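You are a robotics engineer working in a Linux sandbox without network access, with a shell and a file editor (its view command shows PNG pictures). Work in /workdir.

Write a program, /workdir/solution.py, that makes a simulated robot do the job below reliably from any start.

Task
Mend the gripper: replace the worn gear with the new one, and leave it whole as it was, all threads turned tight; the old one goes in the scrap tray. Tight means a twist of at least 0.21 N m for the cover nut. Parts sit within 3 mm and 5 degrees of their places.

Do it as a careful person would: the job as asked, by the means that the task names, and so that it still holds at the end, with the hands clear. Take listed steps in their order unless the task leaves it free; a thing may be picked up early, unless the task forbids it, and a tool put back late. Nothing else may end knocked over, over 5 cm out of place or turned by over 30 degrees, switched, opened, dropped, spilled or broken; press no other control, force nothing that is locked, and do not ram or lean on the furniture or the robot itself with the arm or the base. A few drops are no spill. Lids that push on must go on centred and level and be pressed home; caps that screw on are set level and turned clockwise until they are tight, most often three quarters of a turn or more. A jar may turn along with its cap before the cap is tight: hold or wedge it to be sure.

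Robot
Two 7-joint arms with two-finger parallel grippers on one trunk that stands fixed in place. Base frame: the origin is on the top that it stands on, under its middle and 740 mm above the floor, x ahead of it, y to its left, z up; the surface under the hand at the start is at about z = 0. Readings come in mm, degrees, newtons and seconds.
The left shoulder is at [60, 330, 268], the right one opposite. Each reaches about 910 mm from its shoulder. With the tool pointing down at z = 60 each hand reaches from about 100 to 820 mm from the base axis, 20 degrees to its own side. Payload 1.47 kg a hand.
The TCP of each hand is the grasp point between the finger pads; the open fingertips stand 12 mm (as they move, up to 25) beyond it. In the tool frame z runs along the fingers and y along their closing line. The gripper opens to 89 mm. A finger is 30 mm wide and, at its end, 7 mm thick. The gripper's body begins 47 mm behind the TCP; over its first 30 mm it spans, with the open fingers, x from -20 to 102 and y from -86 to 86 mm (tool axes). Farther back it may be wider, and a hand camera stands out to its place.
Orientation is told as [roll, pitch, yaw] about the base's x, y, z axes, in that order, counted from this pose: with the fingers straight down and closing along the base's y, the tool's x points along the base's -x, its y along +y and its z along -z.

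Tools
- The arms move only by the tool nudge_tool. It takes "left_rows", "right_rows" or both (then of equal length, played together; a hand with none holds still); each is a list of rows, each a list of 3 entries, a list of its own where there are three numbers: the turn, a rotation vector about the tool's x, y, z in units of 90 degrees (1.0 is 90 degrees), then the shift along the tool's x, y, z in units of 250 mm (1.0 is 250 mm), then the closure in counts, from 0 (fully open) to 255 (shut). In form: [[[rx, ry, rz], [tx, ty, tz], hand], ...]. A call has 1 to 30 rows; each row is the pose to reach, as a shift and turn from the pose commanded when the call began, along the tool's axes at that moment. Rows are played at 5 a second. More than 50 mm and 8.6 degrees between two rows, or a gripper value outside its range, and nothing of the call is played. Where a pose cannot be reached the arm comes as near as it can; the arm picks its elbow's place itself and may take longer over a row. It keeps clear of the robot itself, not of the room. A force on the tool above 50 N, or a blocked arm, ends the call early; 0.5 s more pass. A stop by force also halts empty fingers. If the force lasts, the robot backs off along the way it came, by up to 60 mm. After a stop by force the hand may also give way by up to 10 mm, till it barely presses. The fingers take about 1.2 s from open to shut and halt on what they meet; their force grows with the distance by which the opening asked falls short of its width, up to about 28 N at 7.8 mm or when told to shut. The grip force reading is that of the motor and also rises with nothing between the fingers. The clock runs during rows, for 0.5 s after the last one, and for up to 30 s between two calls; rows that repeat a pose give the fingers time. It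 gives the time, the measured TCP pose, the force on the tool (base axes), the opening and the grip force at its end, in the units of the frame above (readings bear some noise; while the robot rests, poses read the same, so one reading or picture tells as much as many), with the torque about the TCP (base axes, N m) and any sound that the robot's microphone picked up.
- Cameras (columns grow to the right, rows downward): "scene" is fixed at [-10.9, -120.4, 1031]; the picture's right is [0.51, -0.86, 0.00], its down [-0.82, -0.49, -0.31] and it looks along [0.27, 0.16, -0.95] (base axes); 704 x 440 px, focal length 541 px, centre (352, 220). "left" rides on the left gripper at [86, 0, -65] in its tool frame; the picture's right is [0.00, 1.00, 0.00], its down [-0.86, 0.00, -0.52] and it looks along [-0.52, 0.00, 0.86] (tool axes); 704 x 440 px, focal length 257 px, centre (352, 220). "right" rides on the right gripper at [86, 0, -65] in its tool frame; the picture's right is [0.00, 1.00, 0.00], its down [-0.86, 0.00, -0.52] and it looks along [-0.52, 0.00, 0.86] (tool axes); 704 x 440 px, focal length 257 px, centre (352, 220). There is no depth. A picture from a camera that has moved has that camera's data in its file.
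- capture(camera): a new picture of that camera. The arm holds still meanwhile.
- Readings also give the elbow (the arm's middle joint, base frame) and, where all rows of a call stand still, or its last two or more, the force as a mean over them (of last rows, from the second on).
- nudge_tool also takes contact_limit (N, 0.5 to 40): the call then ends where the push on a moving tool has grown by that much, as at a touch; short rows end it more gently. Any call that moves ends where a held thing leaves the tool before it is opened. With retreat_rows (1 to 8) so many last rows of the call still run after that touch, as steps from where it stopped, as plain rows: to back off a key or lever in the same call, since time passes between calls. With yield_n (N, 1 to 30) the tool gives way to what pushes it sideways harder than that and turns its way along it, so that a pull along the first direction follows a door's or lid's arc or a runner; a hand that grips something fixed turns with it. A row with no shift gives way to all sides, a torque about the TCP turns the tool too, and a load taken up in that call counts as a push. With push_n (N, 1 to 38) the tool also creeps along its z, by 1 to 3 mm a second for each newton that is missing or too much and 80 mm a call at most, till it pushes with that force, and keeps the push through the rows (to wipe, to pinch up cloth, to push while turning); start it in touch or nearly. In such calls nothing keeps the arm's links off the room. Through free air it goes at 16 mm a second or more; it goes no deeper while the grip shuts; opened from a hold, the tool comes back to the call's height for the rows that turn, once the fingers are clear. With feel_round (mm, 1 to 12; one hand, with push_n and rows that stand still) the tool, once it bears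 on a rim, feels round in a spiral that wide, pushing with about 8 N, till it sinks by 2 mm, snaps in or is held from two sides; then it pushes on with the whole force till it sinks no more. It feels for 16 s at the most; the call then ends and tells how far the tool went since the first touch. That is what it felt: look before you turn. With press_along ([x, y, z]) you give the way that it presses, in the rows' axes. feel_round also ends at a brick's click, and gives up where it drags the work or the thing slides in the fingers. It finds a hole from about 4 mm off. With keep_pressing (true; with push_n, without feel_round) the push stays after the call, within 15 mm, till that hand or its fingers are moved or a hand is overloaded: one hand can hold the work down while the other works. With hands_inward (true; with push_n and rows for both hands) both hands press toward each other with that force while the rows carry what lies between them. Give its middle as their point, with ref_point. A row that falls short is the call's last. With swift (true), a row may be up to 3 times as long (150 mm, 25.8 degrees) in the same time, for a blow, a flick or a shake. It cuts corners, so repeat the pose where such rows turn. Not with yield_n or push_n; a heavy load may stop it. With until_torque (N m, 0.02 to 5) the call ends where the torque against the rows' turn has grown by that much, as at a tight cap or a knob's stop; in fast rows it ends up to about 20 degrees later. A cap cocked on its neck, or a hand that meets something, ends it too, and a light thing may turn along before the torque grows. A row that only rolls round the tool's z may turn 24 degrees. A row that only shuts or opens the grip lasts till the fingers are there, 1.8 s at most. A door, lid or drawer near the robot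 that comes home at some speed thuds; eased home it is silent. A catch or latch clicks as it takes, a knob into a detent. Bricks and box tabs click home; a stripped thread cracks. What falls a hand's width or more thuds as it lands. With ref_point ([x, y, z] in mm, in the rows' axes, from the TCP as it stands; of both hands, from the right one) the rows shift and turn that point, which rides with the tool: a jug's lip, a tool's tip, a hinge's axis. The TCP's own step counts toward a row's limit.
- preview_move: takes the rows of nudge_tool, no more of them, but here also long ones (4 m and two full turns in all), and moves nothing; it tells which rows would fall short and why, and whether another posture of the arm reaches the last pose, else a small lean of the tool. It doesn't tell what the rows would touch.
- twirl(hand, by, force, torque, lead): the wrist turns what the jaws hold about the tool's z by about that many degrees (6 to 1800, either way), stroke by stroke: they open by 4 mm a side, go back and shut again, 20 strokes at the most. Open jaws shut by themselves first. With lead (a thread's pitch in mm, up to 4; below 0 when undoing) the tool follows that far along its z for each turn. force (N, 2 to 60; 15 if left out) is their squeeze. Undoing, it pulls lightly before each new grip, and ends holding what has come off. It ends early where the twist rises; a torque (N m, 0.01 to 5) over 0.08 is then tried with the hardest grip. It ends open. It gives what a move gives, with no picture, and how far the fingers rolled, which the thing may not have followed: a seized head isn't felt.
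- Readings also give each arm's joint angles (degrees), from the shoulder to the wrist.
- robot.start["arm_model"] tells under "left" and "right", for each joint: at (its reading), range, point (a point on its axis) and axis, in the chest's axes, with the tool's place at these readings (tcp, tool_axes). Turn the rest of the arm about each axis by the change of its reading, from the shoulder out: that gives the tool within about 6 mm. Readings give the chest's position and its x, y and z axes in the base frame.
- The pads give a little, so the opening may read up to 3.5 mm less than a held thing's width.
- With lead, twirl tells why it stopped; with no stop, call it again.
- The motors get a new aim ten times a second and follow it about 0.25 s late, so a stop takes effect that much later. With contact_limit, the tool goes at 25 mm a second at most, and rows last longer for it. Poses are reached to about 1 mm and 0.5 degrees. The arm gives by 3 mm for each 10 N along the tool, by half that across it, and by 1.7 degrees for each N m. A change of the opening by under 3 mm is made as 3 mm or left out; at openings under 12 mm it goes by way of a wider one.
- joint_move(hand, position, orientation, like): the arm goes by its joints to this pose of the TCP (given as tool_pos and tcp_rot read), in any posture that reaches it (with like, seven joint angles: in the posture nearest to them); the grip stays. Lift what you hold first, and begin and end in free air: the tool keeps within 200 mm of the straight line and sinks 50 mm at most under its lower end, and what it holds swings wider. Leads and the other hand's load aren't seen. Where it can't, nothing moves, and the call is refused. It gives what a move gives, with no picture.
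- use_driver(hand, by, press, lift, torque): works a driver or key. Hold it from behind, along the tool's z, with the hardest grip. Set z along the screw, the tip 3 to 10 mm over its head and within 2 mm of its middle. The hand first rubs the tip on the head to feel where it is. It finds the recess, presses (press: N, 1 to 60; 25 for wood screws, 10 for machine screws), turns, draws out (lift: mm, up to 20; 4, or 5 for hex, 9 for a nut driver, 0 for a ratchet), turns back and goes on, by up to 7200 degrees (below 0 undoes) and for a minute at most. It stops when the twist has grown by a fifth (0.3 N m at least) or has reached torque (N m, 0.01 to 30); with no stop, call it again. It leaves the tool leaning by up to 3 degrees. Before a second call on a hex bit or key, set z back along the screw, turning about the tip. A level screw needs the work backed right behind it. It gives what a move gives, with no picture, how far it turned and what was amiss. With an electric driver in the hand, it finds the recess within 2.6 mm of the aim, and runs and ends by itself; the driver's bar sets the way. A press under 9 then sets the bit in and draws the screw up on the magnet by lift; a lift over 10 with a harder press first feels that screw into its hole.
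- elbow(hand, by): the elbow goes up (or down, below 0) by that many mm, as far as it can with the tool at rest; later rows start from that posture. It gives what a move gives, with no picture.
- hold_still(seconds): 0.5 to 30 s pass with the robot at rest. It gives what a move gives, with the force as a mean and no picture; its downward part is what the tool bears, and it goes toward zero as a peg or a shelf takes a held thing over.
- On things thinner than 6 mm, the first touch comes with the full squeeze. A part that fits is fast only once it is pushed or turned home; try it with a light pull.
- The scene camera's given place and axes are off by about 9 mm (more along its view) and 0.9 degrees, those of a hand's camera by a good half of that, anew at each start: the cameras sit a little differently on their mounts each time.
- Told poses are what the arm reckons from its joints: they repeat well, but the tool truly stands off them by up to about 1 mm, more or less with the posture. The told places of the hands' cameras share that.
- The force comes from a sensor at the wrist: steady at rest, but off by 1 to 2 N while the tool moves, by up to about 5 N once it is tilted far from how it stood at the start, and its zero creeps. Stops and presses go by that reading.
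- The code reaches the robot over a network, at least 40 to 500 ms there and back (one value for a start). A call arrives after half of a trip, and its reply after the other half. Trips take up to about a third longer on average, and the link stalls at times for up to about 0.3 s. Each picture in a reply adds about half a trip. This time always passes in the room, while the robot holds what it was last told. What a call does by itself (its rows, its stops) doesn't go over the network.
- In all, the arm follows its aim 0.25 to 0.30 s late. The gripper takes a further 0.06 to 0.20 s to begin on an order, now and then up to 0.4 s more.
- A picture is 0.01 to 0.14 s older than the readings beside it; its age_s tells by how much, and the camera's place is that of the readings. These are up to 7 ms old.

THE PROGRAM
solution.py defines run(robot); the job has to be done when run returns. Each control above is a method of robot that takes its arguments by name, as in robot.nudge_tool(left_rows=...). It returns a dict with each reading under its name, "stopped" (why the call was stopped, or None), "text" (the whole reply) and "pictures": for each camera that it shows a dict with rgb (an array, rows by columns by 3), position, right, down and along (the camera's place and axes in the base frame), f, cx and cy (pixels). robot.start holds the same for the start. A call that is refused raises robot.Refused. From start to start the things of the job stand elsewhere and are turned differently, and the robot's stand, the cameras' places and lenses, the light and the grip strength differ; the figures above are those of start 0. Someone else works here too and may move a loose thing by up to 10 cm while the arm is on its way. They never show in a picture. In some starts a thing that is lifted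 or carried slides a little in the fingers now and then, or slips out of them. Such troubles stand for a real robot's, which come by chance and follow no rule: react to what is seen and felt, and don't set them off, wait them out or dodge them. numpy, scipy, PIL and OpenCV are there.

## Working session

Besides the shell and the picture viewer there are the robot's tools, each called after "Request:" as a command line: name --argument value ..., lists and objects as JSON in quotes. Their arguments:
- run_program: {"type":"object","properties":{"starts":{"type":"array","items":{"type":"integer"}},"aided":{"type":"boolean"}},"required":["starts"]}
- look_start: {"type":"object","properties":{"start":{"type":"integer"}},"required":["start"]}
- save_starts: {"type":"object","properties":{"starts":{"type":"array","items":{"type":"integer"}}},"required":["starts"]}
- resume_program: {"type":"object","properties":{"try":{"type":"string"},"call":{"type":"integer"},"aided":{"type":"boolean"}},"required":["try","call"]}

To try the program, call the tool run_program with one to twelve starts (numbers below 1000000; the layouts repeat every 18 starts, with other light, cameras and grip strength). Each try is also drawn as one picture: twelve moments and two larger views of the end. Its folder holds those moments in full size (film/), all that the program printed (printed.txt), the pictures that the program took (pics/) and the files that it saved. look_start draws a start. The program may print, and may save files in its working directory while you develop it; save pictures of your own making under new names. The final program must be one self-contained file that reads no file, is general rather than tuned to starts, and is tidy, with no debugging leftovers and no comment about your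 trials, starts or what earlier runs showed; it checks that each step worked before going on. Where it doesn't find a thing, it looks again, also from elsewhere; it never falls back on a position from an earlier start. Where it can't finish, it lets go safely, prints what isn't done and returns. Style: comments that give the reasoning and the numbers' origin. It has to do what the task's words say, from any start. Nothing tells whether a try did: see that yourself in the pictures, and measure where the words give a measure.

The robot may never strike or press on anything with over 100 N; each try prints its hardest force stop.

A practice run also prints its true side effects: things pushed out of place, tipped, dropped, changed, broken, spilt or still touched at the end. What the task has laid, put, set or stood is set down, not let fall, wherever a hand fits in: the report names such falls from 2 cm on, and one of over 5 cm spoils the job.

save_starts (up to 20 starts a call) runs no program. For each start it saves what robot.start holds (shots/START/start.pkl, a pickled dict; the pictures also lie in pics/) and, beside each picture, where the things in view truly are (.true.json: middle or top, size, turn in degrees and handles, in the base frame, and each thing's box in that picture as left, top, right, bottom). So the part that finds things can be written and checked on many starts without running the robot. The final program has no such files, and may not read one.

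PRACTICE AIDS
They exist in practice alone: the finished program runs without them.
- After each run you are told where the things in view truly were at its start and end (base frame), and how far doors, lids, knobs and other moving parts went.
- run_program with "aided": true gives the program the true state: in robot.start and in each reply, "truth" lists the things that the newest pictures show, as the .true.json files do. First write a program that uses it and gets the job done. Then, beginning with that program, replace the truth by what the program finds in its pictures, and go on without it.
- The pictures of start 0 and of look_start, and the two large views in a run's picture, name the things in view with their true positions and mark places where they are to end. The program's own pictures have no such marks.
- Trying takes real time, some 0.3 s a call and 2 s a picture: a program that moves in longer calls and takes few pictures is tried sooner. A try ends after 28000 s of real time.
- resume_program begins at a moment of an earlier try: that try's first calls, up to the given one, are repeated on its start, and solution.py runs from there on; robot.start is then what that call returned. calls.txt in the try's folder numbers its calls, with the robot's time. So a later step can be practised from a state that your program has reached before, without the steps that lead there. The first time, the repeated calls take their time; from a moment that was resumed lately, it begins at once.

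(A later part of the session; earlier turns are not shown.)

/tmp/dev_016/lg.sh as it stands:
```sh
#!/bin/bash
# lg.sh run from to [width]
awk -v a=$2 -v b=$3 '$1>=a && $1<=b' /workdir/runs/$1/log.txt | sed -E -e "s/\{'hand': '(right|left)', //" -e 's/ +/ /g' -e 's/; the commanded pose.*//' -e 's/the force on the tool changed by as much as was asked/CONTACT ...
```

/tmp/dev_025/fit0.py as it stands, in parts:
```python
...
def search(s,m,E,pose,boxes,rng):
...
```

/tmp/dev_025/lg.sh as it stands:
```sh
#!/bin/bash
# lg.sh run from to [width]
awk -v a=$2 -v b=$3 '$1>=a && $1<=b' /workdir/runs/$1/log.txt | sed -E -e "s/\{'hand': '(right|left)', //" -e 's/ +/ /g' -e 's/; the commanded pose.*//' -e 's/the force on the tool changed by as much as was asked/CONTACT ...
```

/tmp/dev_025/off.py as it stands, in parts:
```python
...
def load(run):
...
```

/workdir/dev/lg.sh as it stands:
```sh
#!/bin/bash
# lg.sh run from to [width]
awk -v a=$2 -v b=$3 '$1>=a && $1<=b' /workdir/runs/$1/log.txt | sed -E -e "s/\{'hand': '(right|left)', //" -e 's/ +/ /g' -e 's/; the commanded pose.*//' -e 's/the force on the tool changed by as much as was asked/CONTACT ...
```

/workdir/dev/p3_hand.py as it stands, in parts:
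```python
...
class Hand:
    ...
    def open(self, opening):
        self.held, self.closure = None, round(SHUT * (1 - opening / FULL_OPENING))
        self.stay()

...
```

```bash
cd /workdir; dev/lg.sh 057_start36 195 262 250 | grep -vE " fit |> approach|free_spot \(|lower|> hunt|reach_for \(|> spot|lay_down|let_go" | sed -E 's/TRUE.*(cover nut \[[^;]*; cover nut[^;]*).*/TRUE \1/' | head -120
```

```text
 195 766.1 . nudge r 2r p [377.1, -20.4, 28.2] [-0.1, 0.1, -135.7] w 27.6 g 25.7 F [-0.1, -0.1, 0.0] Tz 0.0 e 525 q [0, 22, 43, 133, -28, 33, 20] 
 195 766.1 < grip True
 195 766.1 > insert (61.00,0.00) {'wary': True}
 195 766.1 > carry (right,[375.54 58.09 61.03 0. 0. 0.02],230.88) 
 196 767.8 . nudge r 4r p [376.7, -20.3, 66.2] [-0.1, 0.1, -135.7] w 27.6 g 26.6 F [-0.3, 0.0, -0.7] Tz 0.0 e 540 q [-5, 16, 49, 134, -20, 37, 14] 
 197 770.2 . nudge r 9r p [375.9, 58.4, 112.1] [0.0, -0.1, -129.3] w 42.0 g 0.0 F [-0.2, -0.7, 0.1] Tz 0.0 e 528 q [4, 22, 50, 118, -22, 49, 16] 
 197 770.2 INJECT first nut carry 6 8
 197 770.2 ! carry Dropped('the first nut is lost')
 197 770.2 ! insert Dropped('the first nut is lost')
 197 770.2 > retrieve (right) 
 198 771.2 . nudge r 2r p [375.8, 58.3, 115.3] [0.0, -0.1, -129.4] w 42.0 g 0.0 F [-0.4, -0.3, 0.1] Tz -0.01 e 529 q [4, 21, 50, 118, -21, 50, 15] 
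 198 771.2 > salvage (right,first nut) 
 199 772.9 . nudge r 2r p [375.7, 58.2, 115.1] [0.0, -0.1, -129.3] w 88.8 g 0.1 F [-0.3, 0.0, 0.2] Tz 0.0 e 529 q [4, 21, 50, 118, -21, 50, 15] 
 200 774.4 . nudge r 3r p [375.5, 58.0, 169.8] [0.0, -0.1, -129.4] w 88.8 g 0.0 F [0.0, -0.4, 0.4] Tz 0.0 e 542 q [-1, 16, 55, 115, -15, 57, 11] 
 201 777.3 . nudge r 11r p [376.2, 58.5, 170.3] [0.0, 0.3, 161.1] w 88.8 g 0.1 F [-0.5, -0.1, -0.3] Tz 0.0 e 546 q [10, 13, 44, 115, -11, 56, 78] 
 202 777.3 TRUE cover nut [343, 259, 8] z0 y136 t0; cover nut [367, -57, 8] z0 y-176 t180
 203 780.6 . nudge r 12r p [376.1, 58.1, 169.9] [0.1, 0.1, -129.1] w 88.8 g 0.0 F [-0.4, 0.1, 0.1] Tz 0.0 e 542 q [0, 15, 54, 115, -15, 57, 11] 
 204 780.6 TRUE cover nut [343, 259, 8] z0 y136 t0; cover nut [367, -57, 8] z0 y-176 t180
 205 784.0 . nudge r 12r p [376.2, 58.2, 169.8] [0.0, 0.0, -58.8] w 88.8 g 0.1 F [-0.5, 0.0, 0.1] Tz 0.0 e 533 q [-11, 22, 67, 115, -24, 59, -53] 
 206 784.0 TRUE cover nut [343, 259, 8] z0 y136 t0; cover nut [367, -57, 8] z0 y-176 t180
 206 784.0 fit_top None
 206 784.0 fit_body [368. -58. 16. -31.26 177.27 0. ]
 206 784.0 < hunt [368. -58. 16. -31.26 177.27 0. ]
 207 788.0 . nudge r 2r p [376.3, 58.2, 169.9] [0.0, 0.0, -58.9] w 88.8 g 0.0 F [-0.5, 0.0, -0.1] Tz 0.0 e 533 q [-11, 22, 67, 115, -23, 59, -53] 
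 208 793.5 . nudge r 23r p [367.3, -58.0, 169.9] [-0.2, 0.2, 151.4] w 88.8 g 0.1 F [0.0, -0.1, 0.1] Tz 0.0 e 558 q [-20, -15, 60, 135, 16, 54, 58] 
 209 793.5 TRUE cover nut [343, 259, 8] z0 y136 t0; cover nut [367, -57, 8] z0 y-176 t180
 210 796.9 . nudge r 12r p [367.6, -58.0, 169.6] [0.0, 0.1, -138.8] w 88.8 g 0.0 F [0.0, -0.4, 0.0] Tz 0.0 e 562 q [-8, -11, 49, 135, 10, 53, -8] 
 211 796.9 TRUE cover nut [343, 259, 8] z0 y136 t0; cover nut [367, -57, 8] z0 y-176 t180
 212 800.2 . nudge r 12r p [367.9, -58.3, 169.4] [0.0, -0.2, -68.5] w 88.8 g 0.0 F [-0.5, -0.2, 0.2] Tz 0.0 e 564 q [1, -9, 40, 135, 7, 53, -76] 
 213 800.2 TRUE cover nut [343, 259, 8] z0 y136 t0; cover nut [367, -57, 8] z0 y-176 t180
 213 800.2 fit_top [367.73 -56.29 16.55 -94.73 150.91 0. ]
 213 800.2 < hunt [367.73 -56.29 16.55 -94.73 150.91 0. ]
 213 800.2 > tip_up (right,first nut) 
 213 800.2 > grip (right,first nut,206.64,20.00) 
 214 804.8 . nudge r 2r p [367.8, -58.2, 170.6] [0.0, -0.2, -68.6] w 48.0 g 0.1 F [-0.1, -0.1, -0.1] Tz 0.0 e 564 q [1, -9, 40, 135, 7, 53, -76] 
 215 808.6 . nudge r 16r p [375.4, -51.9, 114.7] [-0.2, -20.2, -153.2] w 48.0 g 0.2 F [-0.5, -0.2, -0.1] Tz 0.0 e 533 q [0, 18, 41, 117, -7, 69, 19] 
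 216 813.1 . nudge r 19r {'contact_limit': 8} p [375.4, -52.9, 29.6] [-0.2, -20.2, -153.1] w 48.0 g 0.1 F [-0.1, 0.0, 0.1] Tz 0.01 e 505 q [4, 29, 36, 120, -14, 58, 23] 
 216 813.1 < reach_for True
 217 814.8 . nudge r 2r p [375.3, -52.9, 29.7] [-0.2, -20.2, -153.1] w 28.0 g 25.9 F [-0.2, 0.1, 0.3] Tz 0.02 e 505 q [4, 29, 36, 120, -14, 58, 23] 
 217 814.8 < grip True
 217 814.8 < free_spot [ 508. -126. 0. 0. 0. -0.]
 217 814.8 > carry (right,[ 508. -126. 0. 0. 0. -0.],294.48,20.00) 
 218 816.8 . nudge r 4r p [374.8, -52.9, 68.1] [-0.2, -20.2, -153.1] w 28.0 g 26.1 F [-0.3, -0.5, -1.1] Tz -0.02 e 520 q [3, 24, 38, 119, -10, 62, 21] 
 219 820.1 . nudge r 13r p [504.5, -119.3, 68.4] [0.2, -20.3, -65.5] w 42.0 g 0.1 F [-0.8, -0.2, -0.1] Tz 0.05 e 514 q [-5, 26, 41, 118, -47, 55, -49] 
 219 820.1 INJECT first nut carry 10 14
 219 820.1 ! carry Dropped('the first nut is lost')
 220 821.3 . nudge r 2r p [504.8, -119.3, 67.8] [0.1, -20.2, -65.6] w 48.0 g 0.1 F [-0.3, -0.4, -0.6] Tz 0.02 e 513 q [-5, 26, 41, 118, -47, 55, -49] 
 221 822.8 . nudge r 4r p [505.2, -119.7, 115.1] [0.1, -20.2, -65.6] w 48.0 g 0.2 F [-0.2, -0.2, -0.3] Tz 0.02 e 530 q [-8, 20, 44, 117, -40, 59, -55] 
 222 824.5 . nudge r 2r p [505.2, -119.6, 114.9] [0.1, -20.2, -65.6] w 88.8 g 0.0 F [-0.1, -0.2, -0.1] Tz 0.01 e 530 q [-8, 20, 44, 117, -40, 59, -55] 
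 223 826.0 . nudge r 3r p [504.8, -119.7, 169.9] [0.1, -20.2, -65.6] w 88.8 g 0.1 F [-0.3, -0.8, -0.1] Tz 0.03 e 543 q [-10, 14, 46, 115, -34, 64, -61] 
 224 831.7 . nudge r 25r p [507.9, -127.3, 170.0] [-0.2, -1.6, 146.5] w 88.8 g 0.0 F [-0.2, 0.0, 0.1] Tz 0.0 e 550 q [-4, 9, 30, 117, -4, 56, 60] 
 225 832.9 . nudge r 3r p [507.9, -127.7, 169.7] [0.2, -0.1, 134.2] w 88.8 g 0.1 F [-0.1, -0.1, 0.2] Tz 0.0 e 550 q [-3, 9, 28, 117, -5, 55, 74] 
 226 832.9 TRUE cover nut [343, 259, 8] z0 y136 t0; cover nut [509, -113, 8] z0 y-112 t180
 227 836.3 . nudge r 12r p [507.8, -127.8, 169.7] [0.0, -0.1, -155.8] w 88.8 g 0.1 F [-0.1, -0.3, -0.3] Tz 0.0 e 550 q [-7, 9, 33, 118, -6, 55, 4] 
 228 836.3 TRUE cover nut [343, 259, 8] z0 y136 t0; cover nut [509, -113, 8] z0 y-112 t180
 229 839.7 . nudge r 12r p [507.6, -128.1, 169.9] [0.2, 0.0, -85.8] w 88.8 g 0.0 F [-0.1, -0.1, 0.5] Tz 0.0 e 550 q [-16, 10, 42, 118, -8, 55, -64] 
 230 839.7 TRUE cover nut [343, 259, 8] z0 y136 t0; cover nut [509, -113, 8] z0 y-112 t180
 230 839.7 fit_top [ 509.6 -112.75 16.42 -49.01 170.94 0. ]
 230 839.7 < hunt [ 509.6 -112.75 16.42 -49.01 170.94 0. ]
 230 839.7 > tip_up (right,first nut) 
 230 839.7 > grip (right,first nut,205.79,20.00) 
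 231 844.0 . nudge r 2r p [507.9, -127.8, 169.8] [0.2, 0.0, -85.9] w 48.0 g 0.1 F [-0.1, -0.1, 0.2] Tz 0.01 e 550 q [-16, 10, 42, 118, -8, 55, -64] 
 232 847.5 . nudge r 14r p [517.6, -108.8, 115.1] [0.0, -19.9, -154.3] w 48.0 g 0.1 F [-0.3, -0.1, 0.2] Tz 0.01 e 488 q [2, 33, 30, 93, -15, 78, 10] 
 233 851.9 . nudge r 19r {'contact_limit': 8} p [517.4, -109.5, 29.5] [0.0, -20.0, -154.3] w 48.0 g 0.1 F [-0.3, -0.1, 0.3] Tz 0.01 e 458 q [4, 41, 27, 96, -18, 68, 12] 
 233 851.9 < reach_for True
 234 853.6 . nudge r 2r p [517.4, -109.4, 29.8] [-0.1, -20.0, -154.3] w 27.2 g 25.9 F [-0.3, -0.2, 0.9] Tz 0.01 e 459 q [4, 41, 27, 96, -18, 68, 12] 
 234 853.6 < grip True
 234 853.6 < free_spot [ 508. -126. 0. 0. 0. -0.]
 234 853.6 > carry (right,[ 508. -126. 0. 0. 0. -0.],294.48,20.00) 
 235 855.7 . nudge r 4r p [517.3, -109.4, 67.5] [0.0, -20.0, -154.3] w 27.2 g 25.3 F [-0.1, 0.1, -0.5] Tz 0.0 e 473 q [3, 37, 28, 95, -16, 73, 11] 
 236 859.2 . nudge r 14r p [504.6, -118.8, 68.1] [-0.2, -20.1, -65.5] w 27.2 g 26.7 F [-0.4, -0.2, -0.4] Tz 0.02 e 514 q [-4, 26, 39, 118, -45, 55, -50] 
 237 862.4 . nudge r 13r {'contact_limit': 10} p [517.2, -145.5, 57.3] [0.2, 60.0, -65.4] w 27.2 g 26.3 F [0.2, 0.5, -0.2] Tz 0.05 e 370 q [-51, 65, 61, 108, 2, 58, -112] 
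 238 866.7 . nudge r 24r {'contact_limit': 4} p [517.9, -144.8, 26.6] [0.2, 60.0, -65.4] w 26.7 g 26.0 F [0.1, 0.3, 1.2] Tz 0.02 e 354 q [-49, 68, 59, 106, 0, 57, -114] stop@18: CONTACT
 239 868.2 . nudge r 2r p [517.4, -145.0, 26.5] [0.2, 60.0, -65.4] w 48.0 g 0.0 F [0.2, 0.3, 0.1] Tz 0.03 e 354 q [-49, 68, 59, 106, 0, 57, -114] 
 240 870.0 . nudge r 6r p [517.1, -145.5, 114.7] [0.2, 60.0, -65.4] w 48.0 g 0.1 F [0.8, 0.5, 0.5] Tz 0.11 e 399 q [-54, 60, 67, 109, 4, 62, -110] 
 241 871.9 . nudge r 2r p [517.1, -145.4, 114.7] [0.2, 60.0, -65.4] w 88.8 g 0.2 F [0.3, 0.5, 0.6] Tz 0.05 e 399 q [-54, 60, 67, 109, 4, 62, -110] 
 242 873.4 . nudge r 3r p [516.8, -145.7, 170.0] [0.2, 60.0, -65.4] w 88.8 g 0.0 F [0.3, 0.4, 0.0] Tz 0.05 e 422 q [-57, 55, 72, 109, 7, 66, -106] 
 243 879.1 . nudge r 25r p [512.0, -130.8, 169.8] [0.0, 14.9, 174.6] w 88.8 g 0.1 F [-0.1, -0.2, 0.3] Tz 0.01 e 560 q [-119, -1, 145, 130, -12, 37, 40] 
 244 881.6 . nudge r 9r p [509.8, -126.2, 170.4] [0.0, 0.0, 134.3] w 88.8 g 0.1 F [-0.1, -0.4, -0.1] Tz 0.0 e 550 q [-124, -10, 147, 117, 6, 55, 65] 
 245 881.6 TRUE cover nut [343, 259, 8] z0 y136 t0; cover nut [505, -130, 13] z-6 y25 t90
 246 884.9 . nudge r 12r p [509.6, -126.0, 170.3] [0.1, 0.0, -155.6] w 88.8 g 0.1 F [-0.2, -0.1, 0.0] Tz 0.0 e 550 q [-127, -9, 150, 117, 5, 55, -4] 
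 247 884.9 TRUE cover nut [343, 259, 8] z0 y136 t0; cover nut [505, -130, 13] z-6 y25 t90
 248 888.3 . nudge r 12r p [509.5, -125.9, 170.1] [0.1, 0.0, -85.7] w 88.8 g 0.1 F [-0.3, -0.2, 0.0] Tz 0.01 e 550 q [-126, -9, 149, 117, 6, 55, -74] 
 249 888.3 TRUE cover nut [343, 259, 8] z0 y136 t0; cover nut [505, -130, 13] z-6 y25 t90
 249 888.3 fit_top None
 249 888.3 fit_body [ 507.59 -137.87 13.75 -84.57 -30.78 0. ]
 249 888.3 < hunt [ 507.59 -137.87 13.75 -84.57 -30.78 0. ]
 249 888.3 > tip_up (right,first nut) 
 249 888.3 > grip (right,first nut,290.00,20.00) 
 250 893.1 . nudge r 2r p [509.6, -125.8, 170.2] [0.1, 0.0, -85.3] w 48.0 g 0.0 F [-0.3, -0.1, -0.1] Tz 0.01 e 550 q [-126, -9, 149, 117, 6, 55, -74] 
 251 895.1 . nudge r 7r p [501.2, -120.2, 114.9] [-0.2, -20.0, -70.1] w 48.0 g 0.1 F [-0.2, -0.2, -0.2] Tz 0.02 e 534 q [-117, -18, 148, 118, -13, 52, -70] 
 252 899.4 . nudge r 18r {'contact_limit': 8} p [501.6, -120.6, 30.3] [-0.2, -20.0, -70.1] w 48.0 g 0.0 F [-0.4, 0.0, -0.1] Tz 0.02 e 504 q [-119, -28, 150, 120, -9, 40, -69] 
 252 899.4 < reach_for True
 253 901.1 . nudge r 2r p [501.5, -120.6, 30.4] [-0.2, -20.0, -70.1] w 28.0 g 25.7 F [-0.6, 0.1, 0.2] Tz 0.03 e 504 q [-119, -28, 150, 120, -9, 40, -69] 
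 253 901.1 < grip True
 253 901.1 < free_spot [ 508. -126. 0. 0. 0. -0.]
 253 901.1 > carry (right,[ 508. -126. 0. 0. 0. -0.],294.48,20.00) 
 254 903.1 . nudge r 4r p [501.3, -120.2, 68.3] [-0.1, -19.9, -70.1] w 28.0 g 26.2 F [-0.3, -0.2, -0.7] Tz 0.03 e 520 q [-119, -23, 150, 120, -12, 45, -69] 
 255 904.2 . nudge r 2r p [504.6, -119.1, 68.5] [-0.2, -20.0, -65.5] w 28.0 g 25.0 F [-0.6, -0.4, -0.6] Tz 0.05 e 521 q [-119, -23, 150, 121, -13, 43, -72] 
 256 907.5 . nudge r 13r {'contact_limit': 10} p [516.8, -145.9, 57.4] [0.3, 60.0, -65.2] w 28.0 g 26.3 F [0.2, 0.4, -0.3] Tz 0.05 e 441 q [-151, -46, 144, 102, 71, 96, -154] 
 257 911.8 . nudge r 24r {'contact_limit': 4} p [516.9, -145.2, 25.4] [0.1, 59.9, -65.3] w 28.0 g 25.6 F [-0.4, 0.4, 1.2] Tz 0.04 e 422 q [-152, -50, 145, 101, 73, 95, -156] stop@19: CONTACT
 258 913.5 . nudge r 2r p [516.9, -145.2, 25.4] [0.2, 59.9, -65.3] w 48.0 g 0.1 F [0.2, 0.7, 0.5] Tz 0.06 e 422 q [-152, -50, 145, 101, 73, 95, -156] 
 259 915.3 . nudge r 6r p [516.5, -145.9, 115.0] [0.1, 59.9, -65.3] w 48.0 g 0.0 F [0.4, 0.4, 0.4] Tz 0.07 e 470 q [-149, -39, 141, 103, 68, 99, -149] 
 260 916.9 . nudge r 2r p [516.6, -145.9, 114.8] [0.1, 59.9, -65.3] w 88.8 g 0.0 F [0.5, 0.5, 0.4] Tz 0.08 e 470 q [-149, -39, 141, 103, 68, 99, -149] 
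 261 918.5 . nudge r 3r p [516.6, -145.9, 170.4] [0.1, 59.9, -65.4] w 88.8 g 0.1 F [0.2, 1.1, 0.3] Tz 0.08 e 491 q [-146, -33, 138, 103, 66, 102, -144] 
 262 924.1 . nudge r 25r p [510.3, -131.1, 169.7] [0.0, 15.1, 174.6] w 88.8 g 0.1 F [-0.2, 0.1, -0.4] Tz 0.0 e 561 q [-130, 0, 156, 131, -13, 36, 41] 
```

```bash
cd /workdir; python3 - <<'E'
import pickle
rec=pickle.load(open('/workdir/runs/057_start36/rec.pkl','rb'))
for r in rec:
    for t in r['truth'] or []:
        if 'leaflet' in t['name']:
            print(r['n'],r['side'][0],t['centre'],t['yaw'],end=' | ')
E
echo; ls runs/057_start36; dev/lg.sh 057_start36 0 245 330 | grep -E "\. (nudge|twirl|joint|elbow)" | awk '{print}' | python3 -c "
import sys,re
for l in sys.stdin:
    m=re.search(r'^ *(\d+).* ([lr]) \d+r.* p \[([^\]]*)\] \[([^\]]*)\].*F \[([^\]]*)\]',l)
    if not m: continue
    p=[float(x) for x in m[3].split(',')]
    if p[0]>400: print(m[1],m[2],m[3],'|',m[4],'|',m[5])
" | head -60
```

```text
9 r [608.0, 202.0, 133.0] -84.0 | 11 r [608.0, 202.0, 133.0] -84.0 | 13 r [608.0, 202.0, 133.0] -84.0 | 16 r [608.0, 202.0, 133.0] -84.0 | 18 r [608.0, 202.0, 133.0] -84.0 | 20 r [608.0, 202.0, 133.0] -84.0 | 23 r [608.0, 202.0, 133.0] -84.0 | 28 l [608.0, 202.0, 133.0] -84.0 | 30 l [608.0, 202.0, 133.0] -84.0 | 32 l [608.0, 202.0, 133.0] -84.0 | 34 l [608.0, 202.0, 133.0] -84.0 | 117 r [608.0, 202.0, 133.0] -84.0 | 119 r [608.0, 202.0, 133.0] -84.0 | 129 r [608.0, 202.0, 133.0] -84.0 | 131 r [608.0, 202.0, 133.0] -84.0 | 133 r [608.0, 202.0, 133.0] -84.0 | 135 r [608.0, 202.0, 133.0] -84.0 | 142 r [608.0, 202.0, 133.0] -84.0 | 152 r [608.0, 202.0, 133.0] -84.0 | 155 r [608.0, 202.0, 133.0] -84.0 | 157 r [608.0, 202.0, 133.0] -84.0 | 167 r [608.0, 202.0, 133.0] -84.0 | 169 r [608.0, 202.0, 133.0] -84.0 | 171 r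 [608.0, 202.0, 133.0] -84.0 | 173 r [608.0, 202.0, 133.0] -84.0 | 180 r [608.0, 202.0, 133.0] -84.0 | 189 r [608.0, 202.0, 133.0] -84.0 | 191 r [608.0, 202.0, 133.0] -84.0 | 202 r [608.0, 202.0, 133.0] -84.0 | 204 r [608.0, 202.0, 133.0] -84.0 | 206 r [608.0, 202.0, 133.0] -84.0 | 209 r [608.0, 202.0, 133.0] -84.0 | 211 r [608.0, 202.0, 133.0] -84.0 | 213 r [608.0, 202.0, 133.0] -84.0 | 226 r [608.0, 202.0, 133.0] -84.0 | 228 r [608.0, 202.0, 133.0] -84.0 | 230 r [608.0, 202.0, 133.0] -84.0 | 245 r [588.0, 227.0, 133.0] -89.0 | 247 r [588.0, 227.0, 133.0] -89.0 | 249 r [588.0, 227.0, 133.0] -89.0 | 264 r [588.0, 227.0, 133.0] -89.0 | 266 r [588.0, 227.0, 133.0] -89.0 | 268 r [588.0, 227.0, 133.0] -89.0 | 270 r [588.0, 227.0, 133.0] -89.0 | 280 r [588.0, 227.0, 133.0] -89.0 | 282 r [588.0, 227.0, 133.0] -89.0 | 284 r [588.0, 227.0, 133.0] -89.0 | 286 r [588.0, 227.0, 133.0] -89.0 | 296 r [588.0, 227.0, 133.0] -89.0 | 298 r [588.0, 227.0, 133.0] -89.0 | 300 r [588.0, 227.0, 133.0] -89.0 | 302 r [588.0, 227.0, 133.0] -89.0 | 309 r [588.0, 227.0, 133.0] -89.0 | 331 r [588.0, 227.0, 133.0] -89.0 | 333 r [588.0, 227.0, 133.0] -89.0 | 340 r [588.0, 227.0, 133.0] -89.0 | 361 r [588.0, 227.0, 133.0] -89.0 | 
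calls.txt
film
film.png
log.txt
pics
printed.txt
rec.pkl
solution.py
3 r 516.8, -82.1, 380.0 | 0.0, -0.1, 0.0 | 0.0, 0.3, -0.2
219 r 504.5, -119.3, 68.4 | 0.2, -20.3, -65.5 | -0.8, -0.2, -0.1
220 r 504.8, -119.3, 67.8 | 0.1, -20.2, -65.6 | -0.3, -0.4, -0.6
221 r 505.2, -119.7, 115.1 | 0.1, -20.2, -65.6 | -0.2, -0.2, -0.3
222 r 505.2, -119.6, 114.9 | 0.1, -20.2, -65.6 | -0.1, -0.2, -0.1
223 r 504.8, -119.7, 169.9 | 0.1, -20.2, -65.6 | -0.3, -0.8, -0.1
224 r 507.9, -127.3, 170.0 | -0.2, -1.6, 146.5 | -0.2, 0.0, 0.1
225 r 507.9, -127.7, 169.7 | 0.2, -0.1, 134.2 | -0.1, -0.1, 0.2
227 r 507.8, -127.8, 169.7 | 0.0, -0.1, -155.8 | -0.1, -0.3, -0.3
229 r 507.6, -128.1, 169.9 | 0.2, 0.0, -85.8 | -0.1, -0.1, 0.5
231 r 507.9, -127.8, 169.8 | 0.2, 0.0, -85.9 | -0.1, -0.1, 0.2
232 r 517.6, -108.8, 115.1 | 0.0, -19.9, -154.3 | -0.3, -0.1, 0.2
233 r 517.4, -109.5, 29.5 | 0.0, -20.0, -154.3 | -0.3, -0.1, 0.3
234 r 517.4, -109.4, 29.8 | -0.1, -20.0, -154.3 | -0.3, -0.2, 0.9
235 r 517.3, -109.4, 67.5 | 0.0, -20.0, -154.3 | -0.1, 0.1, -0.5
236 r 504.6, -118.8, 68.1 | -0.2, -20.1, -65.5 | -0.4, -0.2, -0.4
237 r 517.2, -145.5, 57.3 | 0.2, 60.0, -65.4 | 0.2, 0.5, -0.2
238 r 517.9, -144.8, 26.6 | 0.2, 60.0, -65.4 | 0.1, 0.3, 1.2
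239 r 517.4, -145.0, 26.5 | 0.2, 60.0, -65.4 | 0.2, 0.3, 0.1
240 r 517.1, -145.5, 114.7 | 0.2, 60.0, -65.4 | 0.8, 0.5, 0.5
241 r 517.1, -145.4, 114.7 | 0.2, 60.0, -65.4 | 0.3, 0.5, 0.6
242 r 516.8, -145.7, 170.0 | 0.2, 60.0, -65.4 | 0.3, 0.4, 0.0
243 r 512.0, -130.8, 169.8 | 0.0, 14.9, 174.6 | -0.1, -0.2, 0.3
244 r 509.8, -126.2, 170.4 | 0.0, 0.0, 134.3 | -0.1, -0.4, -0.1
```

```bash
cd /workdir; grep -E "INJECT|GiveUp" runs/057_start37/log.txt | cut -c1-160 | head; N=$(grep -E "INJECT worn" runs/057_start37/log.txt | tail -1 | awk '{print $1}'); dev/lg.sh 057_start37 $N $((N+42)) 230 | grep -vE " fit |> approach|free_spot \(|lower|> hunt|reach_for \(|> spot|lay_down|let_go" | sed -E 's/TRUE.*(worn gear \[[^;]*).*/TRUE \1/' | head -90
```

```text
  55  291.3        INJECT first nut lift_out 3 8
 102  620.0        INJECT cover lift_out 9 13
 126  695.5      INJECT worn gear lift_out 5 16
 164  792.2      INJECT worn gear carry 15 25
 416 1414.6      ! salvage GiveUp('the fallen worn gear cannot be set upright')
 416 1414.6    ! retrieve GiveUp('the fallen worn gear cannot be set upright')
 416 1414.6  ! scrap_worn_gear GiveUp('the fallen worn gear cannot be set upright')
 164 792.2 . nudge r 18r p [381.3, -101.7, 121.3] [-0.1, -0.1, -144.4] w 31.6 g 0.1 F [-0.2, -0.6, -0.6] Tz 0.03 e 564 q [19, -5, 16, 142, 2, 44, -2] 
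 164 792.2 INJECT worn gear carry 15 25
 164 792.2 ! carry Dropped('the worn gear is lost')
 164 792.2 > retrieve (right) 
 165 793.4 . nudge r 2r p [381.2, -101.7, 121.2] [-0.1, -0.1, -144.4] w 31.6 g 0.0 F [-0.2, -0.7, -0.6] Tz 0.03 e 564 q [19, -5, 16, 142, 2, 43, -2] 
 165 793.4 > salvage (right,worn gear) 
 166 795.6 . nudge r 2r p [381.2, -101.7, 121.1] [-0.1, -0.1, -144.4] w 88.4 g 0.1 F [-0.2, -0.6, -0.6] Tz 0.03 e 564 q [19, -5, 16, 142, 2, 43, -2] 
 167 797.3 . nudge r 3r p [381.4, -101.7, 169.9] [0.0, -0.1, -144.4] w 88.4 g 0.1 F [-0.2, -0.6, -0.7] Tz 0.02 e 565 q [20, -10, 16, 138, 4, 52, -3] 
 168 800.5 . nudge r 12r p [381.9, -102.1, 170.2] [0.2, 0.0, 145.3] w 88.4 g 0.0 F [-0.2, -0.8, -0.6] Tz 0.02 e 565 q [13, -11, 22, 138, 5, 53, 66] 
 169 800.5 TRUE worn gear [291, -62, 55] z32 y-15 t87
 170 804.2 . nudge r 12r p [381.9, -102.0, 170.1] [0.3, 0.0, -144.6] w 88.4 g 0.0 F [-0.2, -0.8, -0.5] Tz 0.03 e 565 q [19, -10, 16, 138, 3, 52, -2] 
 171 804.2 TRUE worn gear [291, -62, 55] z32 y-15 t87
 172 808.0 . nudge r 12r p [382.0, -101.8, 170.3] [-0.1, -0.2, -74.7] w 88.4 g 0.1 F [0.0, -0.5, -0.6] Tz 0.02 e 566 q [26, -10, 10, 138, 2, 52, -71] 
 173 808.0 TRUE worn gear [291, -62, 55] z32 y-15 t87
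 173 808.0 fit_top None
 173 808.0 fit_body None
 174 815.3 . nudge r 5r p [381.3, -102.3, 289.9] [0.1, -0.1, -74.8] w 88.4 g 0.0 F [-0.1, -0.4, -0.5] Tz 0.03 e 564 q [26, -17, 9, 124, 2, 73, -72] 
 175 820.5 . nudge r 22r p [382.2, -102.1, 289.4] [0.0, -0.1, 145.4] w 88.4 g 0.1 F [-0.1, -0.9, -0.5] Tz 0.03 e 562 q [7, -18, 24, 123, 8, 73, 63] 
 176 820.5 TRUE worn gear [291, -62, 55] z32 y-15 t87
 177 824.1 . nudge r 11r p [382.2, -101.5, 290.6] [0.1, 0.0, -144.8] w 88.4 g 0.1 F [0.2, -0.5, -0.2] Tz 0.03 e 563 q [17, -17, 16, 123, 5, 73, -4] 
 178 824.1 TRUE worn gear [291, -62, 55] z32 y-15 t87
 179 827.8 . nudge r 12r p [381.8, -101.5, 290.2] [0.1, -0.1, -74.6] w 88.4 g 0.0 F [-0.2, -0.7, -0.5] Tz 0.02 e 564 q [26, -16, 8, 124, 2, 73, -72] 
 180 827.8 TRUE worn gear [291, -62, 55] z32 y-15 t87
 180 827.8 fit_top None
 180 827.8 fit_body None
 180 827.8 < hunt [322.07 -74.35 39.02 0. 0. 45.02]
 180 827.8 > grip (right,worn gear,224.28,0.00) 
 181 835.9 . nudge r 2r p [381.7, -101.5, 290.2] [0.1, -0.1, -74.7] w 38.4 g 0.0 F [-0.2, -0.6, -0.6] Tz 0.02 e 564 q [26, -16, 8, 124, 2, 73, -72] 
 182 838.7 . nudge r 10r p [322.0, -74.4, 115.1] [0.0, 0.1, -136.0] w 38.4 g 0.0 F [-0.1, -0.8, -0.4] Tz 0.04 e 565 q [20, -10, 25, 148, 6, 42, -5] 
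 183 841.0 . nudge r 9r {'contact_limit': 8} p [322.9, -73.0, 89.8] [-0.1, 0.1, -136.0] w 38.4 g 0.1 F [-0.2, -0.6, -0.7] Tz 0.03 e 564 q [20, -6, 25, 149, 4, 37, -3] stop@8: CONTACT
 183 841.0 < reach_for False
 184 842.2 . nudge r 2r p [321.9, -73.4, 90.2] [0.0, 0.2, -135.9] w 38.4 g 0.1 F [-0.1, -0.5, -0.6] Tz 0.03 e 564 q [20, -6, 25, 149, 4, 37, -3] 
 185 843.9 . nudge r 4r p [321.6, -73.9, 135.9] [0.0, 0.2, -135.9] w 38.4 g 0.1 F [-0.1, -0.5, -0.6] Tz 0.02 e 564 q [20, -13, 24, 146, 7, 46, -6] 
 185 843.9 < grip False
 186 845.9 . nudge r 2r p [321.6, -73.9, 135.7] [0.0, 0.2, -135.9] w 88.7 g 0.1 F [-0.1, -0.5, -0.5] Tz 0.02 e 564 q [20, -13, 24, 146, 7, 46, -5] 
 187 847.3 . nudge r 2r p [321.2, -74.5, 169.6] [0.0, 0.2, -135.9] w 88.7 g 0.0 F [-0.1, -0.8, -0.7] Tz 0.03 e 562 q [21, -17, 23, 144, 8, 53, -6] 
 188 850.3 . nudge r 11r p [322.1, -73.8, 170.7] [0.0, -0.1, 154.5] w 88.7 g 0.0 F [-0.1, -0.8, -0.5] Tz 0.02 e 560 q [10, -18, 33, 143, 12, 54, 60] 
 189 850.3 TRUE worn gear [289, -64, 55] z32 y-13 t86
 190 853.9 . nudge r 11r p [322.1, -74.7, 170.2] [0.1, -0.1, -135.7] w 88.7 g 0.1 F [-0.2, -0.6, -0.5] Tz 0.02 e 562 q [21, -17, 23, 143, 8, 53, -6] 
 191 853.9 TRUE worn gear [289, -64, 55] z32 y-13 t86
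 192 857.6 . nudge r 12r p [321.5, -74.2, 170.0] [-0.1, 0.0, -65.5] w 88.7 g 0.0 F [-0.2, -0.7, -0.7] Tz 0.02 e 564 q [31, -16, 13, 143, 5, 53, -74] 
 193 857.6 TRUE worn gear [289, -64, 55] z32 y-13 t86
 193 857.6 fit_top None
 193 857.6 fit_body None
 194 864.9 . nudge r 5r p [321.5, -74.0, 290.6] [-0.1, 0.1, -65.6] w 88.7 g 0.0 F [-0.2, -0.5, -0.8] Tz 0.03 e 559 q [31, -22, 12, 128, 5, 74, -74] 
 195 870.1 . nudge r 22r p [322.2, -74.2, 289.9] [-0.1, -0.1, 154.4] w 88.7 g 0.0 F [-0.1, -0.3, -0.6] Tz 0.02 e 550 q [4, -27, 33, 128, 15, 76, 56] 
 196 870.1 TRUE worn gear [289, -64, 55] z32 y-13 t86
 197 873.9 . nudge r 12r p [322.0, -74.1, 289.7] [0.0, -0.1, -135.6] w 88.7 g 0.0 F [-0.3, -0.5, -0.7] Tz 0.02 e 556 q [18, -24, 22, 128, 9, 74, -8] 
 198 873.9 TRUE worn gear [289, -64, 55] z32 y-13 t86
 199 877.6 . nudge r 12r p [322.5, -74.7, 289.9] [0.1, 0.0, -65.6] w 88.7 g 0.1 F [-0.4, -0.7, -0.6] Tz 0.01 e 559 q [30, -22, 12, 128, 5, 74, -74] 
 200 877.6 TRUE worn gear [289, -64, 55] z32 y-13 t86
 200 877.6 fit_top None
 200 877.6 fit_body None
 200 877.6 < hunt [322.07 -74.35 39.02 0. 0. 45.02]
 200 877.6 > grip (right,worn gear,194.28,0.00) 
 201 885.6 . nudge r 2r p [322.5, -74.6, 290.0] [0.1, 0.0, -65.6] w 38.1 g 0.1 F [-0.2, -0.7, -0.7] Tz 0.02 e 559 q [30, -22, 12, 128, 5, 74, -74] 
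 202 889.6 . nudge r 16r p [321.9, -74.2, 114.9] [0.0, -0.2, -165.9] w 38.1 g 0.0 F [-0.4, -0.5, -0.3] Tz 0.03 e 564 q [16, -10, 29, 147, 8, 42, 24] 
 203 892.2 . nudge r 9r {'contact_limit': 8} p [321.5, -73.9, 76.4] [0.0, -0.2, -165.8] w 38.1 g 0.2 F [-0.2, -0.3, -0.7] Tz 0.02 e 563 q [15, -4, 30, 149, 4, 34, 27] 
 203 892.2 < reach_for True
 204 894.2 . nudge r 2r p [322.0, -74.0, 76.8] [0.0, -0.1, -165.9] w 8.2 g 28.1 F [1.9, -1.6, 0.1] Tz 0.0 e 564 q [15, -4, 30, 149, 4, 34, 28] 
 205 896.0 . nudge r 2r p [322.0, -74.3, 75.6] [0.0, -0.1, -165.4] w 37.7 g 0.2 F [0.0, -0.5, -0.4] Tz 0.03 e 563 q [15, -4, 30, 149, 4, 34, 27] 
 206 897.7 . nudge r 4r p [321.8, -74.8, 120.8] [0.0, -0.1, -165.4] w 37.7 g 0.0 F [0.0, -0.7, -0.7] Tz 0.02 e 564 q [16, -12, 29, 147, 8, 43, 24] 
 206 897.7 < grip False
```

```bash
cd /workdir; dev/lg.sh 057_start30 160 205 230 | grep -vE " fit |> approach|free_spot \(|lower|> hunt|reach_for \(|> spot|lay_down|let_go" | sed -E 's/TRUE.*(gripper cover \[[^;]*).*/TRUE \1/' | head -90
```

```text
 160 687.0 TRUE gripper cover [214, 71, 11] z0 y-90 t0
 160 687.0 < spot [213.69 70.79 0. 0. 0. -0.07]
 161 689.0 . nudge r 3r p [213.1, 70.8, 114.7] [-0.1, -0.1, -111.0] w 56.0 g 0.1 F [0.2, 0.4, 0.1] Tz -0.01 e 556 q [-7, 8, 76, 135, -12, 44, 9] 
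 162 689.0 TRUE gripper cover [214, 71, 11] z0 y-90 t0
 162 689.0 < spot [213.23 71.31 0. 0. 0. -0.07]
 162 689.0 < find True
 162 689.0 > grip (right,cover,-111.00) 
 163 690.7 . nudge r 2r p [213.3, 71.0, 114.9] [-0.1, -0.1, -111.0] w 56.3 g 0.1 F [0.3, 0.3, 0.0] Tz -0.01 e 556 q [-6, 9, 76, 134, -12, 44, 9] 
 164 691.8 . nudge r 2r p [213.2, 71.0, 114.9] [-0.1, -0.1, -111.0] w 56.3 g 0.0 F [0.3, 0.4, 0.2] Tz -0.01 e 556 q [-6, 9, 76, 134, -12, 44, 9] 
 165 696.2 . nudge r 18r {'contact_limit': 8} p [213.7, 72.0, 32.0] [0.0, -0.1, -111.0] w 56.0 g 0.0 F [0.5, 0.4, 0.2] Tz -0.01 e 523 q [14, 24, 53, 135, -34, 35, 25] 
 165 696.2 < reach_for True
 166 697.9 . nudge r 2r p [213.7, 71.7, 31.8] [0.0, -0.1, -111.0] w 36.0 g 27.4 F [0.7, 0.9, 0.2] Tz 0.03 e 523 q [14, 24, 53, 135, -34, 35, 25] 
 166 697.9 < grip True
 166 697.9 > insert (50.00,0.00) {'wary': True}
 166 697.9 > carry (right,[375.05 120.04 50.02 0. 0. 359.92],248.99) 
 167 700.3 . nudge r 7r p [213.8, 71.6, 116.0] [0.0, 0.0, -110.9] w 36.0 g 27.9 F [0.6, 0.4, -1.6] Tz -0.01 e 556 q [-7, 8, 76, 134, -12, 44, 9] 
 168 702.4 . nudge r 7r p [339.0, 109.6, 114.8] [-0.2, -0.2, -110.9] w 50.4 g 0.1 F [0.4, 0.3, 0.0] Tz -0.01 e 511 q [8, 29, 55, 113, -29, 54, 8] 
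 168 702.4 INJECT cover carry 4 10
 168 702.4 ! carry Dropped('the cover is lost')
 168 702.4 ! insert Dropped('the cover is lost')
 168 702.4 > retrieve (right) 
 169 703.6 . nudge r 2r p [339.2, 109.3, 115.8] [-0.1, -0.1, -110.9] w 50.4 g 0.0 F [0.6, 0.2, 0.1] Tz -0.01 e 511 q [8, 28, 55, 113, -29, 54, 8] 
 169 703.6 > salvage (right,cover) 
 170 705.3 . nudge r 2r p [339.2, 109.3, 115.8] [-0.1, -0.1, -110.9] w 88.5 g 0.1 F [0.5, 0.3, 0.1] Tz -0.01 e 511 q [8, 28, 55, 113, -29, 54, 8] 
 171 706.9 . nudge r 3r p [338.8, 109.7, 171.0] [-0.1, 0.0, -110.9] w 88.5 g 0.0 F [0.2, 0.5, -0.2] Tz -0.01 e 526 q [4, 24, 61, 110, -24, 60, 5] 
 172 710.4 . nudge r 13r p [338.1, 110.0, 170.4] [-0.1, 0.3, 167.7] w 88.5 g 0.0 F [0.4, 0.6, 0.3] Tz -0.01 e 537 q [17, 17, 45, 111, -15, 58, 80] 
 173 710.4 TRUE gripper cover [218, 91, 11] z0 y-97 t0
 174 713.9 . nudge r 12r p [337.6, 109.9, 170.5] [-0.2, 0.1, -122.1] w 88.5 g 0.1 F [0.2, 0.4, 0.3] Tz -0.01 e 528 q [5, 23, 59, 110, -22, 60, 15] 
 175 713.9 TRUE gripper cover [218, 91, 11] z0 y-97 t0
 176 717.5 . nudge r 12r p [338.0, 109.8, 170.0] [0.2, 0.0, -52.4] w 88.5 g 0.0 F [0.3, 0.4, 0.1] Tz -0.01 e 510 q [-3, 31, 71, 109, -33, 64, -47] 
 177 717.5 TRUE gripper cover [218, 91, 11] z0 y-97 t0
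 177 717.5 fit_top None
 178 738.7 . nudge r 5r p [338.2, 110.0, 290.1] [0.2, 0.0, -52.5] w 88.5 g 0.1 F [0.1, 0.5, -0.1] Tz -0.01 e 529 q [-7, 25, 79, 96, -25, 80, -52] 
 179 743.9 . nudge r 22r p [337.8, 110.4, 289.7] [0.1, 0.0, 167.7] w 88.5 g 0.0 F [0.4, 0.3, 0.1] Tz -0.01 e 547 q [11, 13, 52, 96, -10, 76, 78] 
 180 743.9 TRUE gripper cover [218, 91, 11] z0 y-97 t0
 181 747.4 . nudge r 12r p [338.4, 110.0, 290.0] [0.2, 0.1, -122.0] w 88.5 g 0.1 F [0.4, 0.2, 0.0] Tz 0.0 e 543 q [2, 16, 64, 97, -15, 76, 10] 
 182 747.4 TRUE gripper cover [218, 91, 11] z0 y-97 t0
 183 750.8 . nudge r 11r p [337.8, 109.8, 289.5] [0.1, 0.3, -52.4] w 88.5 g 0.1 F [0.5, 0.3, 0.0] Tz -0.01 e 529 q [-7, 25, 78, 96, -25, 79, -52] 
 184 750.8 TRUE gripper cover [218, 91, 11] z0 y-97 t0
 184 750.8 fit_top None
 184 750.8 < hunt [375.05 120.04 50.02 0. 0. 359.92]
 184 750.8 > grip (right,cover,235.01,0.00) 
 185 772.4 . nudge r 2r p [337.8, 109.5, 290.6] [0.1, 0.2, -52.5] w 56.3 g 0.0 F [0.5, 0.3, -0.1] Tz -0.01 e 529 q [-7, 25, 78, 96, -25, 80, -52] 
 186 775.6 . nudge r 12r p [374.9, 119.5, 114.9] [0.3, -0.2, -124.9] w 56.3 g 0.1 F [0.7, 0.5, 0.2] Tz -0.01 e 498 q [12, 32, 50, 106, -30, 56, 20] 
 187 777.9 . nudge r 8r {'contact_limit': 8} p [375.0, 119.8, 81.6] [-0.2, 0.0, -124.9] w 56.3 g 0.0 F [0.3, 0.6, 0.3] Tz -0.01 e 487 q [13, 35, 47, 107, -32, 52, 21] 
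 187 777.9 < reach_for True
 188 779.9 . nudge r 2r p [375.1, 119.8, 81.8] [-0.1, 0.0, -124.9] w 17.8 g 28.0 F [0.3, 0.6, 0.2] Tz 0.0 e 487 q [13, 35, 47, 107, -32, 52, 21] 
 189 781.8 . nudge r 2r p [375.1, 119.8, 81.7] [-0.1, 0.0, -124.9] w 55.6 g 0.0 F [0.3, 0.5, 0.3] Tz 0.0 e 487 q [13, 35, 47, 107, -32, 52, 21] 
 190 783.4 . nudge r 4r p [374.8, 119.9, 126.7] [-0.2, 0.1, -124.9] w 55.6 g 0.0 F [0.4, 0.5, -0.1] Tz -0.01 e 502 q [11, 31, 50, 106, -28, 57, 18] 
 190 783.4 < grip False
 191 785.1 . nudge r 2r p [374.8, 119.9, 126.6] [-0.2, 0.0, -124.9] w 88.9 g 0.0 F [0.4, 0.5, 0.0] Tz -0.01 e 502 q [11, 31, 50, 106, -28, 57, 18] 
 192 786.7 . nudge r 3r p [374.8, 120.4, 170.1] [-0.1, 0.1, -124.9] w 88.9 g 0.1 F [0.5, 0.4, 0.0] Tz -0.01 e 512 q [9, 28, 54, 103, -25, 62, 17] 
 193 789.8 . nudge r 12r p [375.9, 119.8, 169.6] [0.2, -0.1, 164.8] w 88.9 g 0.1 F [0.7, 0.3, 0.1] Tz -0.01 e 522 q [20, 23, 40, 103, -17, 60, 81] 
 194 789.8 TRUE gripper cover [218, 91, 11] z0 y-97 t0
 195 793.6 . nudge r 12r p [376.3, 120.5, 169.6] [0.2, 0.1, -125.2] w 88.9 g 0.1 F [0.4, 0.3, 0.1] Tz -0.01 e 512 q [9, 28, 54, 102, -26, 63, 17] 
 196 793.6 TRUE gripper cover [218, 91, 11] z0 y-97 t0
 197 797.1 . nudge r 12r p [375.9, 120.1, 169.6] [0.1, 0.1, -54.9] w 88.9 g 0.0 F [0.3, 0.4, 0.2] Tz -0.01 e 494 q [1, 36, 66, 102, -36, 67, -47] 
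 198 797.1 TRUE gripper cover [218, 91, 11] z0 y-97 t0
 198 797.1 fit_top None
 199 820.0 . nudge r 5r p [376.0, 120.1, 290.4] [0.1, 0.1, -54.9] w 88.9 g 0.1 F [0.4, 0.6, 0.0] Tz -0.01 e 512 q [1, 30, 72, 88, -29, 83, -51] 
 200 825.1 . nudge r 22r p [376.2, 120.2, 290.3] [0.3, 0.0, 164.9] w 88.9 g 0.1 F [0.3, 0.5, 0.1] Tz -0.01 e 532 q [18, 19, 46, 88, -14, 79, 79] 
 201 825.1 TRUE gripper cover [218, 91, 11] z0 y-97 t0
 202 828.8 . nudge r 12r p [374.9, 120.5, 290.8] [0.2, -0.1, -125.2] w 88.9 g 0.1 F [0.4, 0.2, 0.1] Tz -0.01 e 527 q [9, 23, 57, 88, -20, 80, 13] 
 203 828.8 TRUE gripper cover [218, 91, 11] z0 y-97 t0
 204 832.3 . nudge r 12r p [376.4, 119.6, 289.9] [0.0, 0.0, -55.1] w 88.9 g 0.0 F [0.4, 0.3, 0.4] Tz -0.01 e 514 q [2, 30, 70, 88, -28, 82, -52] 
 205 832.3 TRUE gripper cover [218, 91, 11] z0 y-97 t0
 205 832.3 fit_top None
 205 832.3 < hunt [375.05 120.04 50.02 0. 0. 359.92]
 205 832.3 > grip (right,cover,235.01,0.00) 
```

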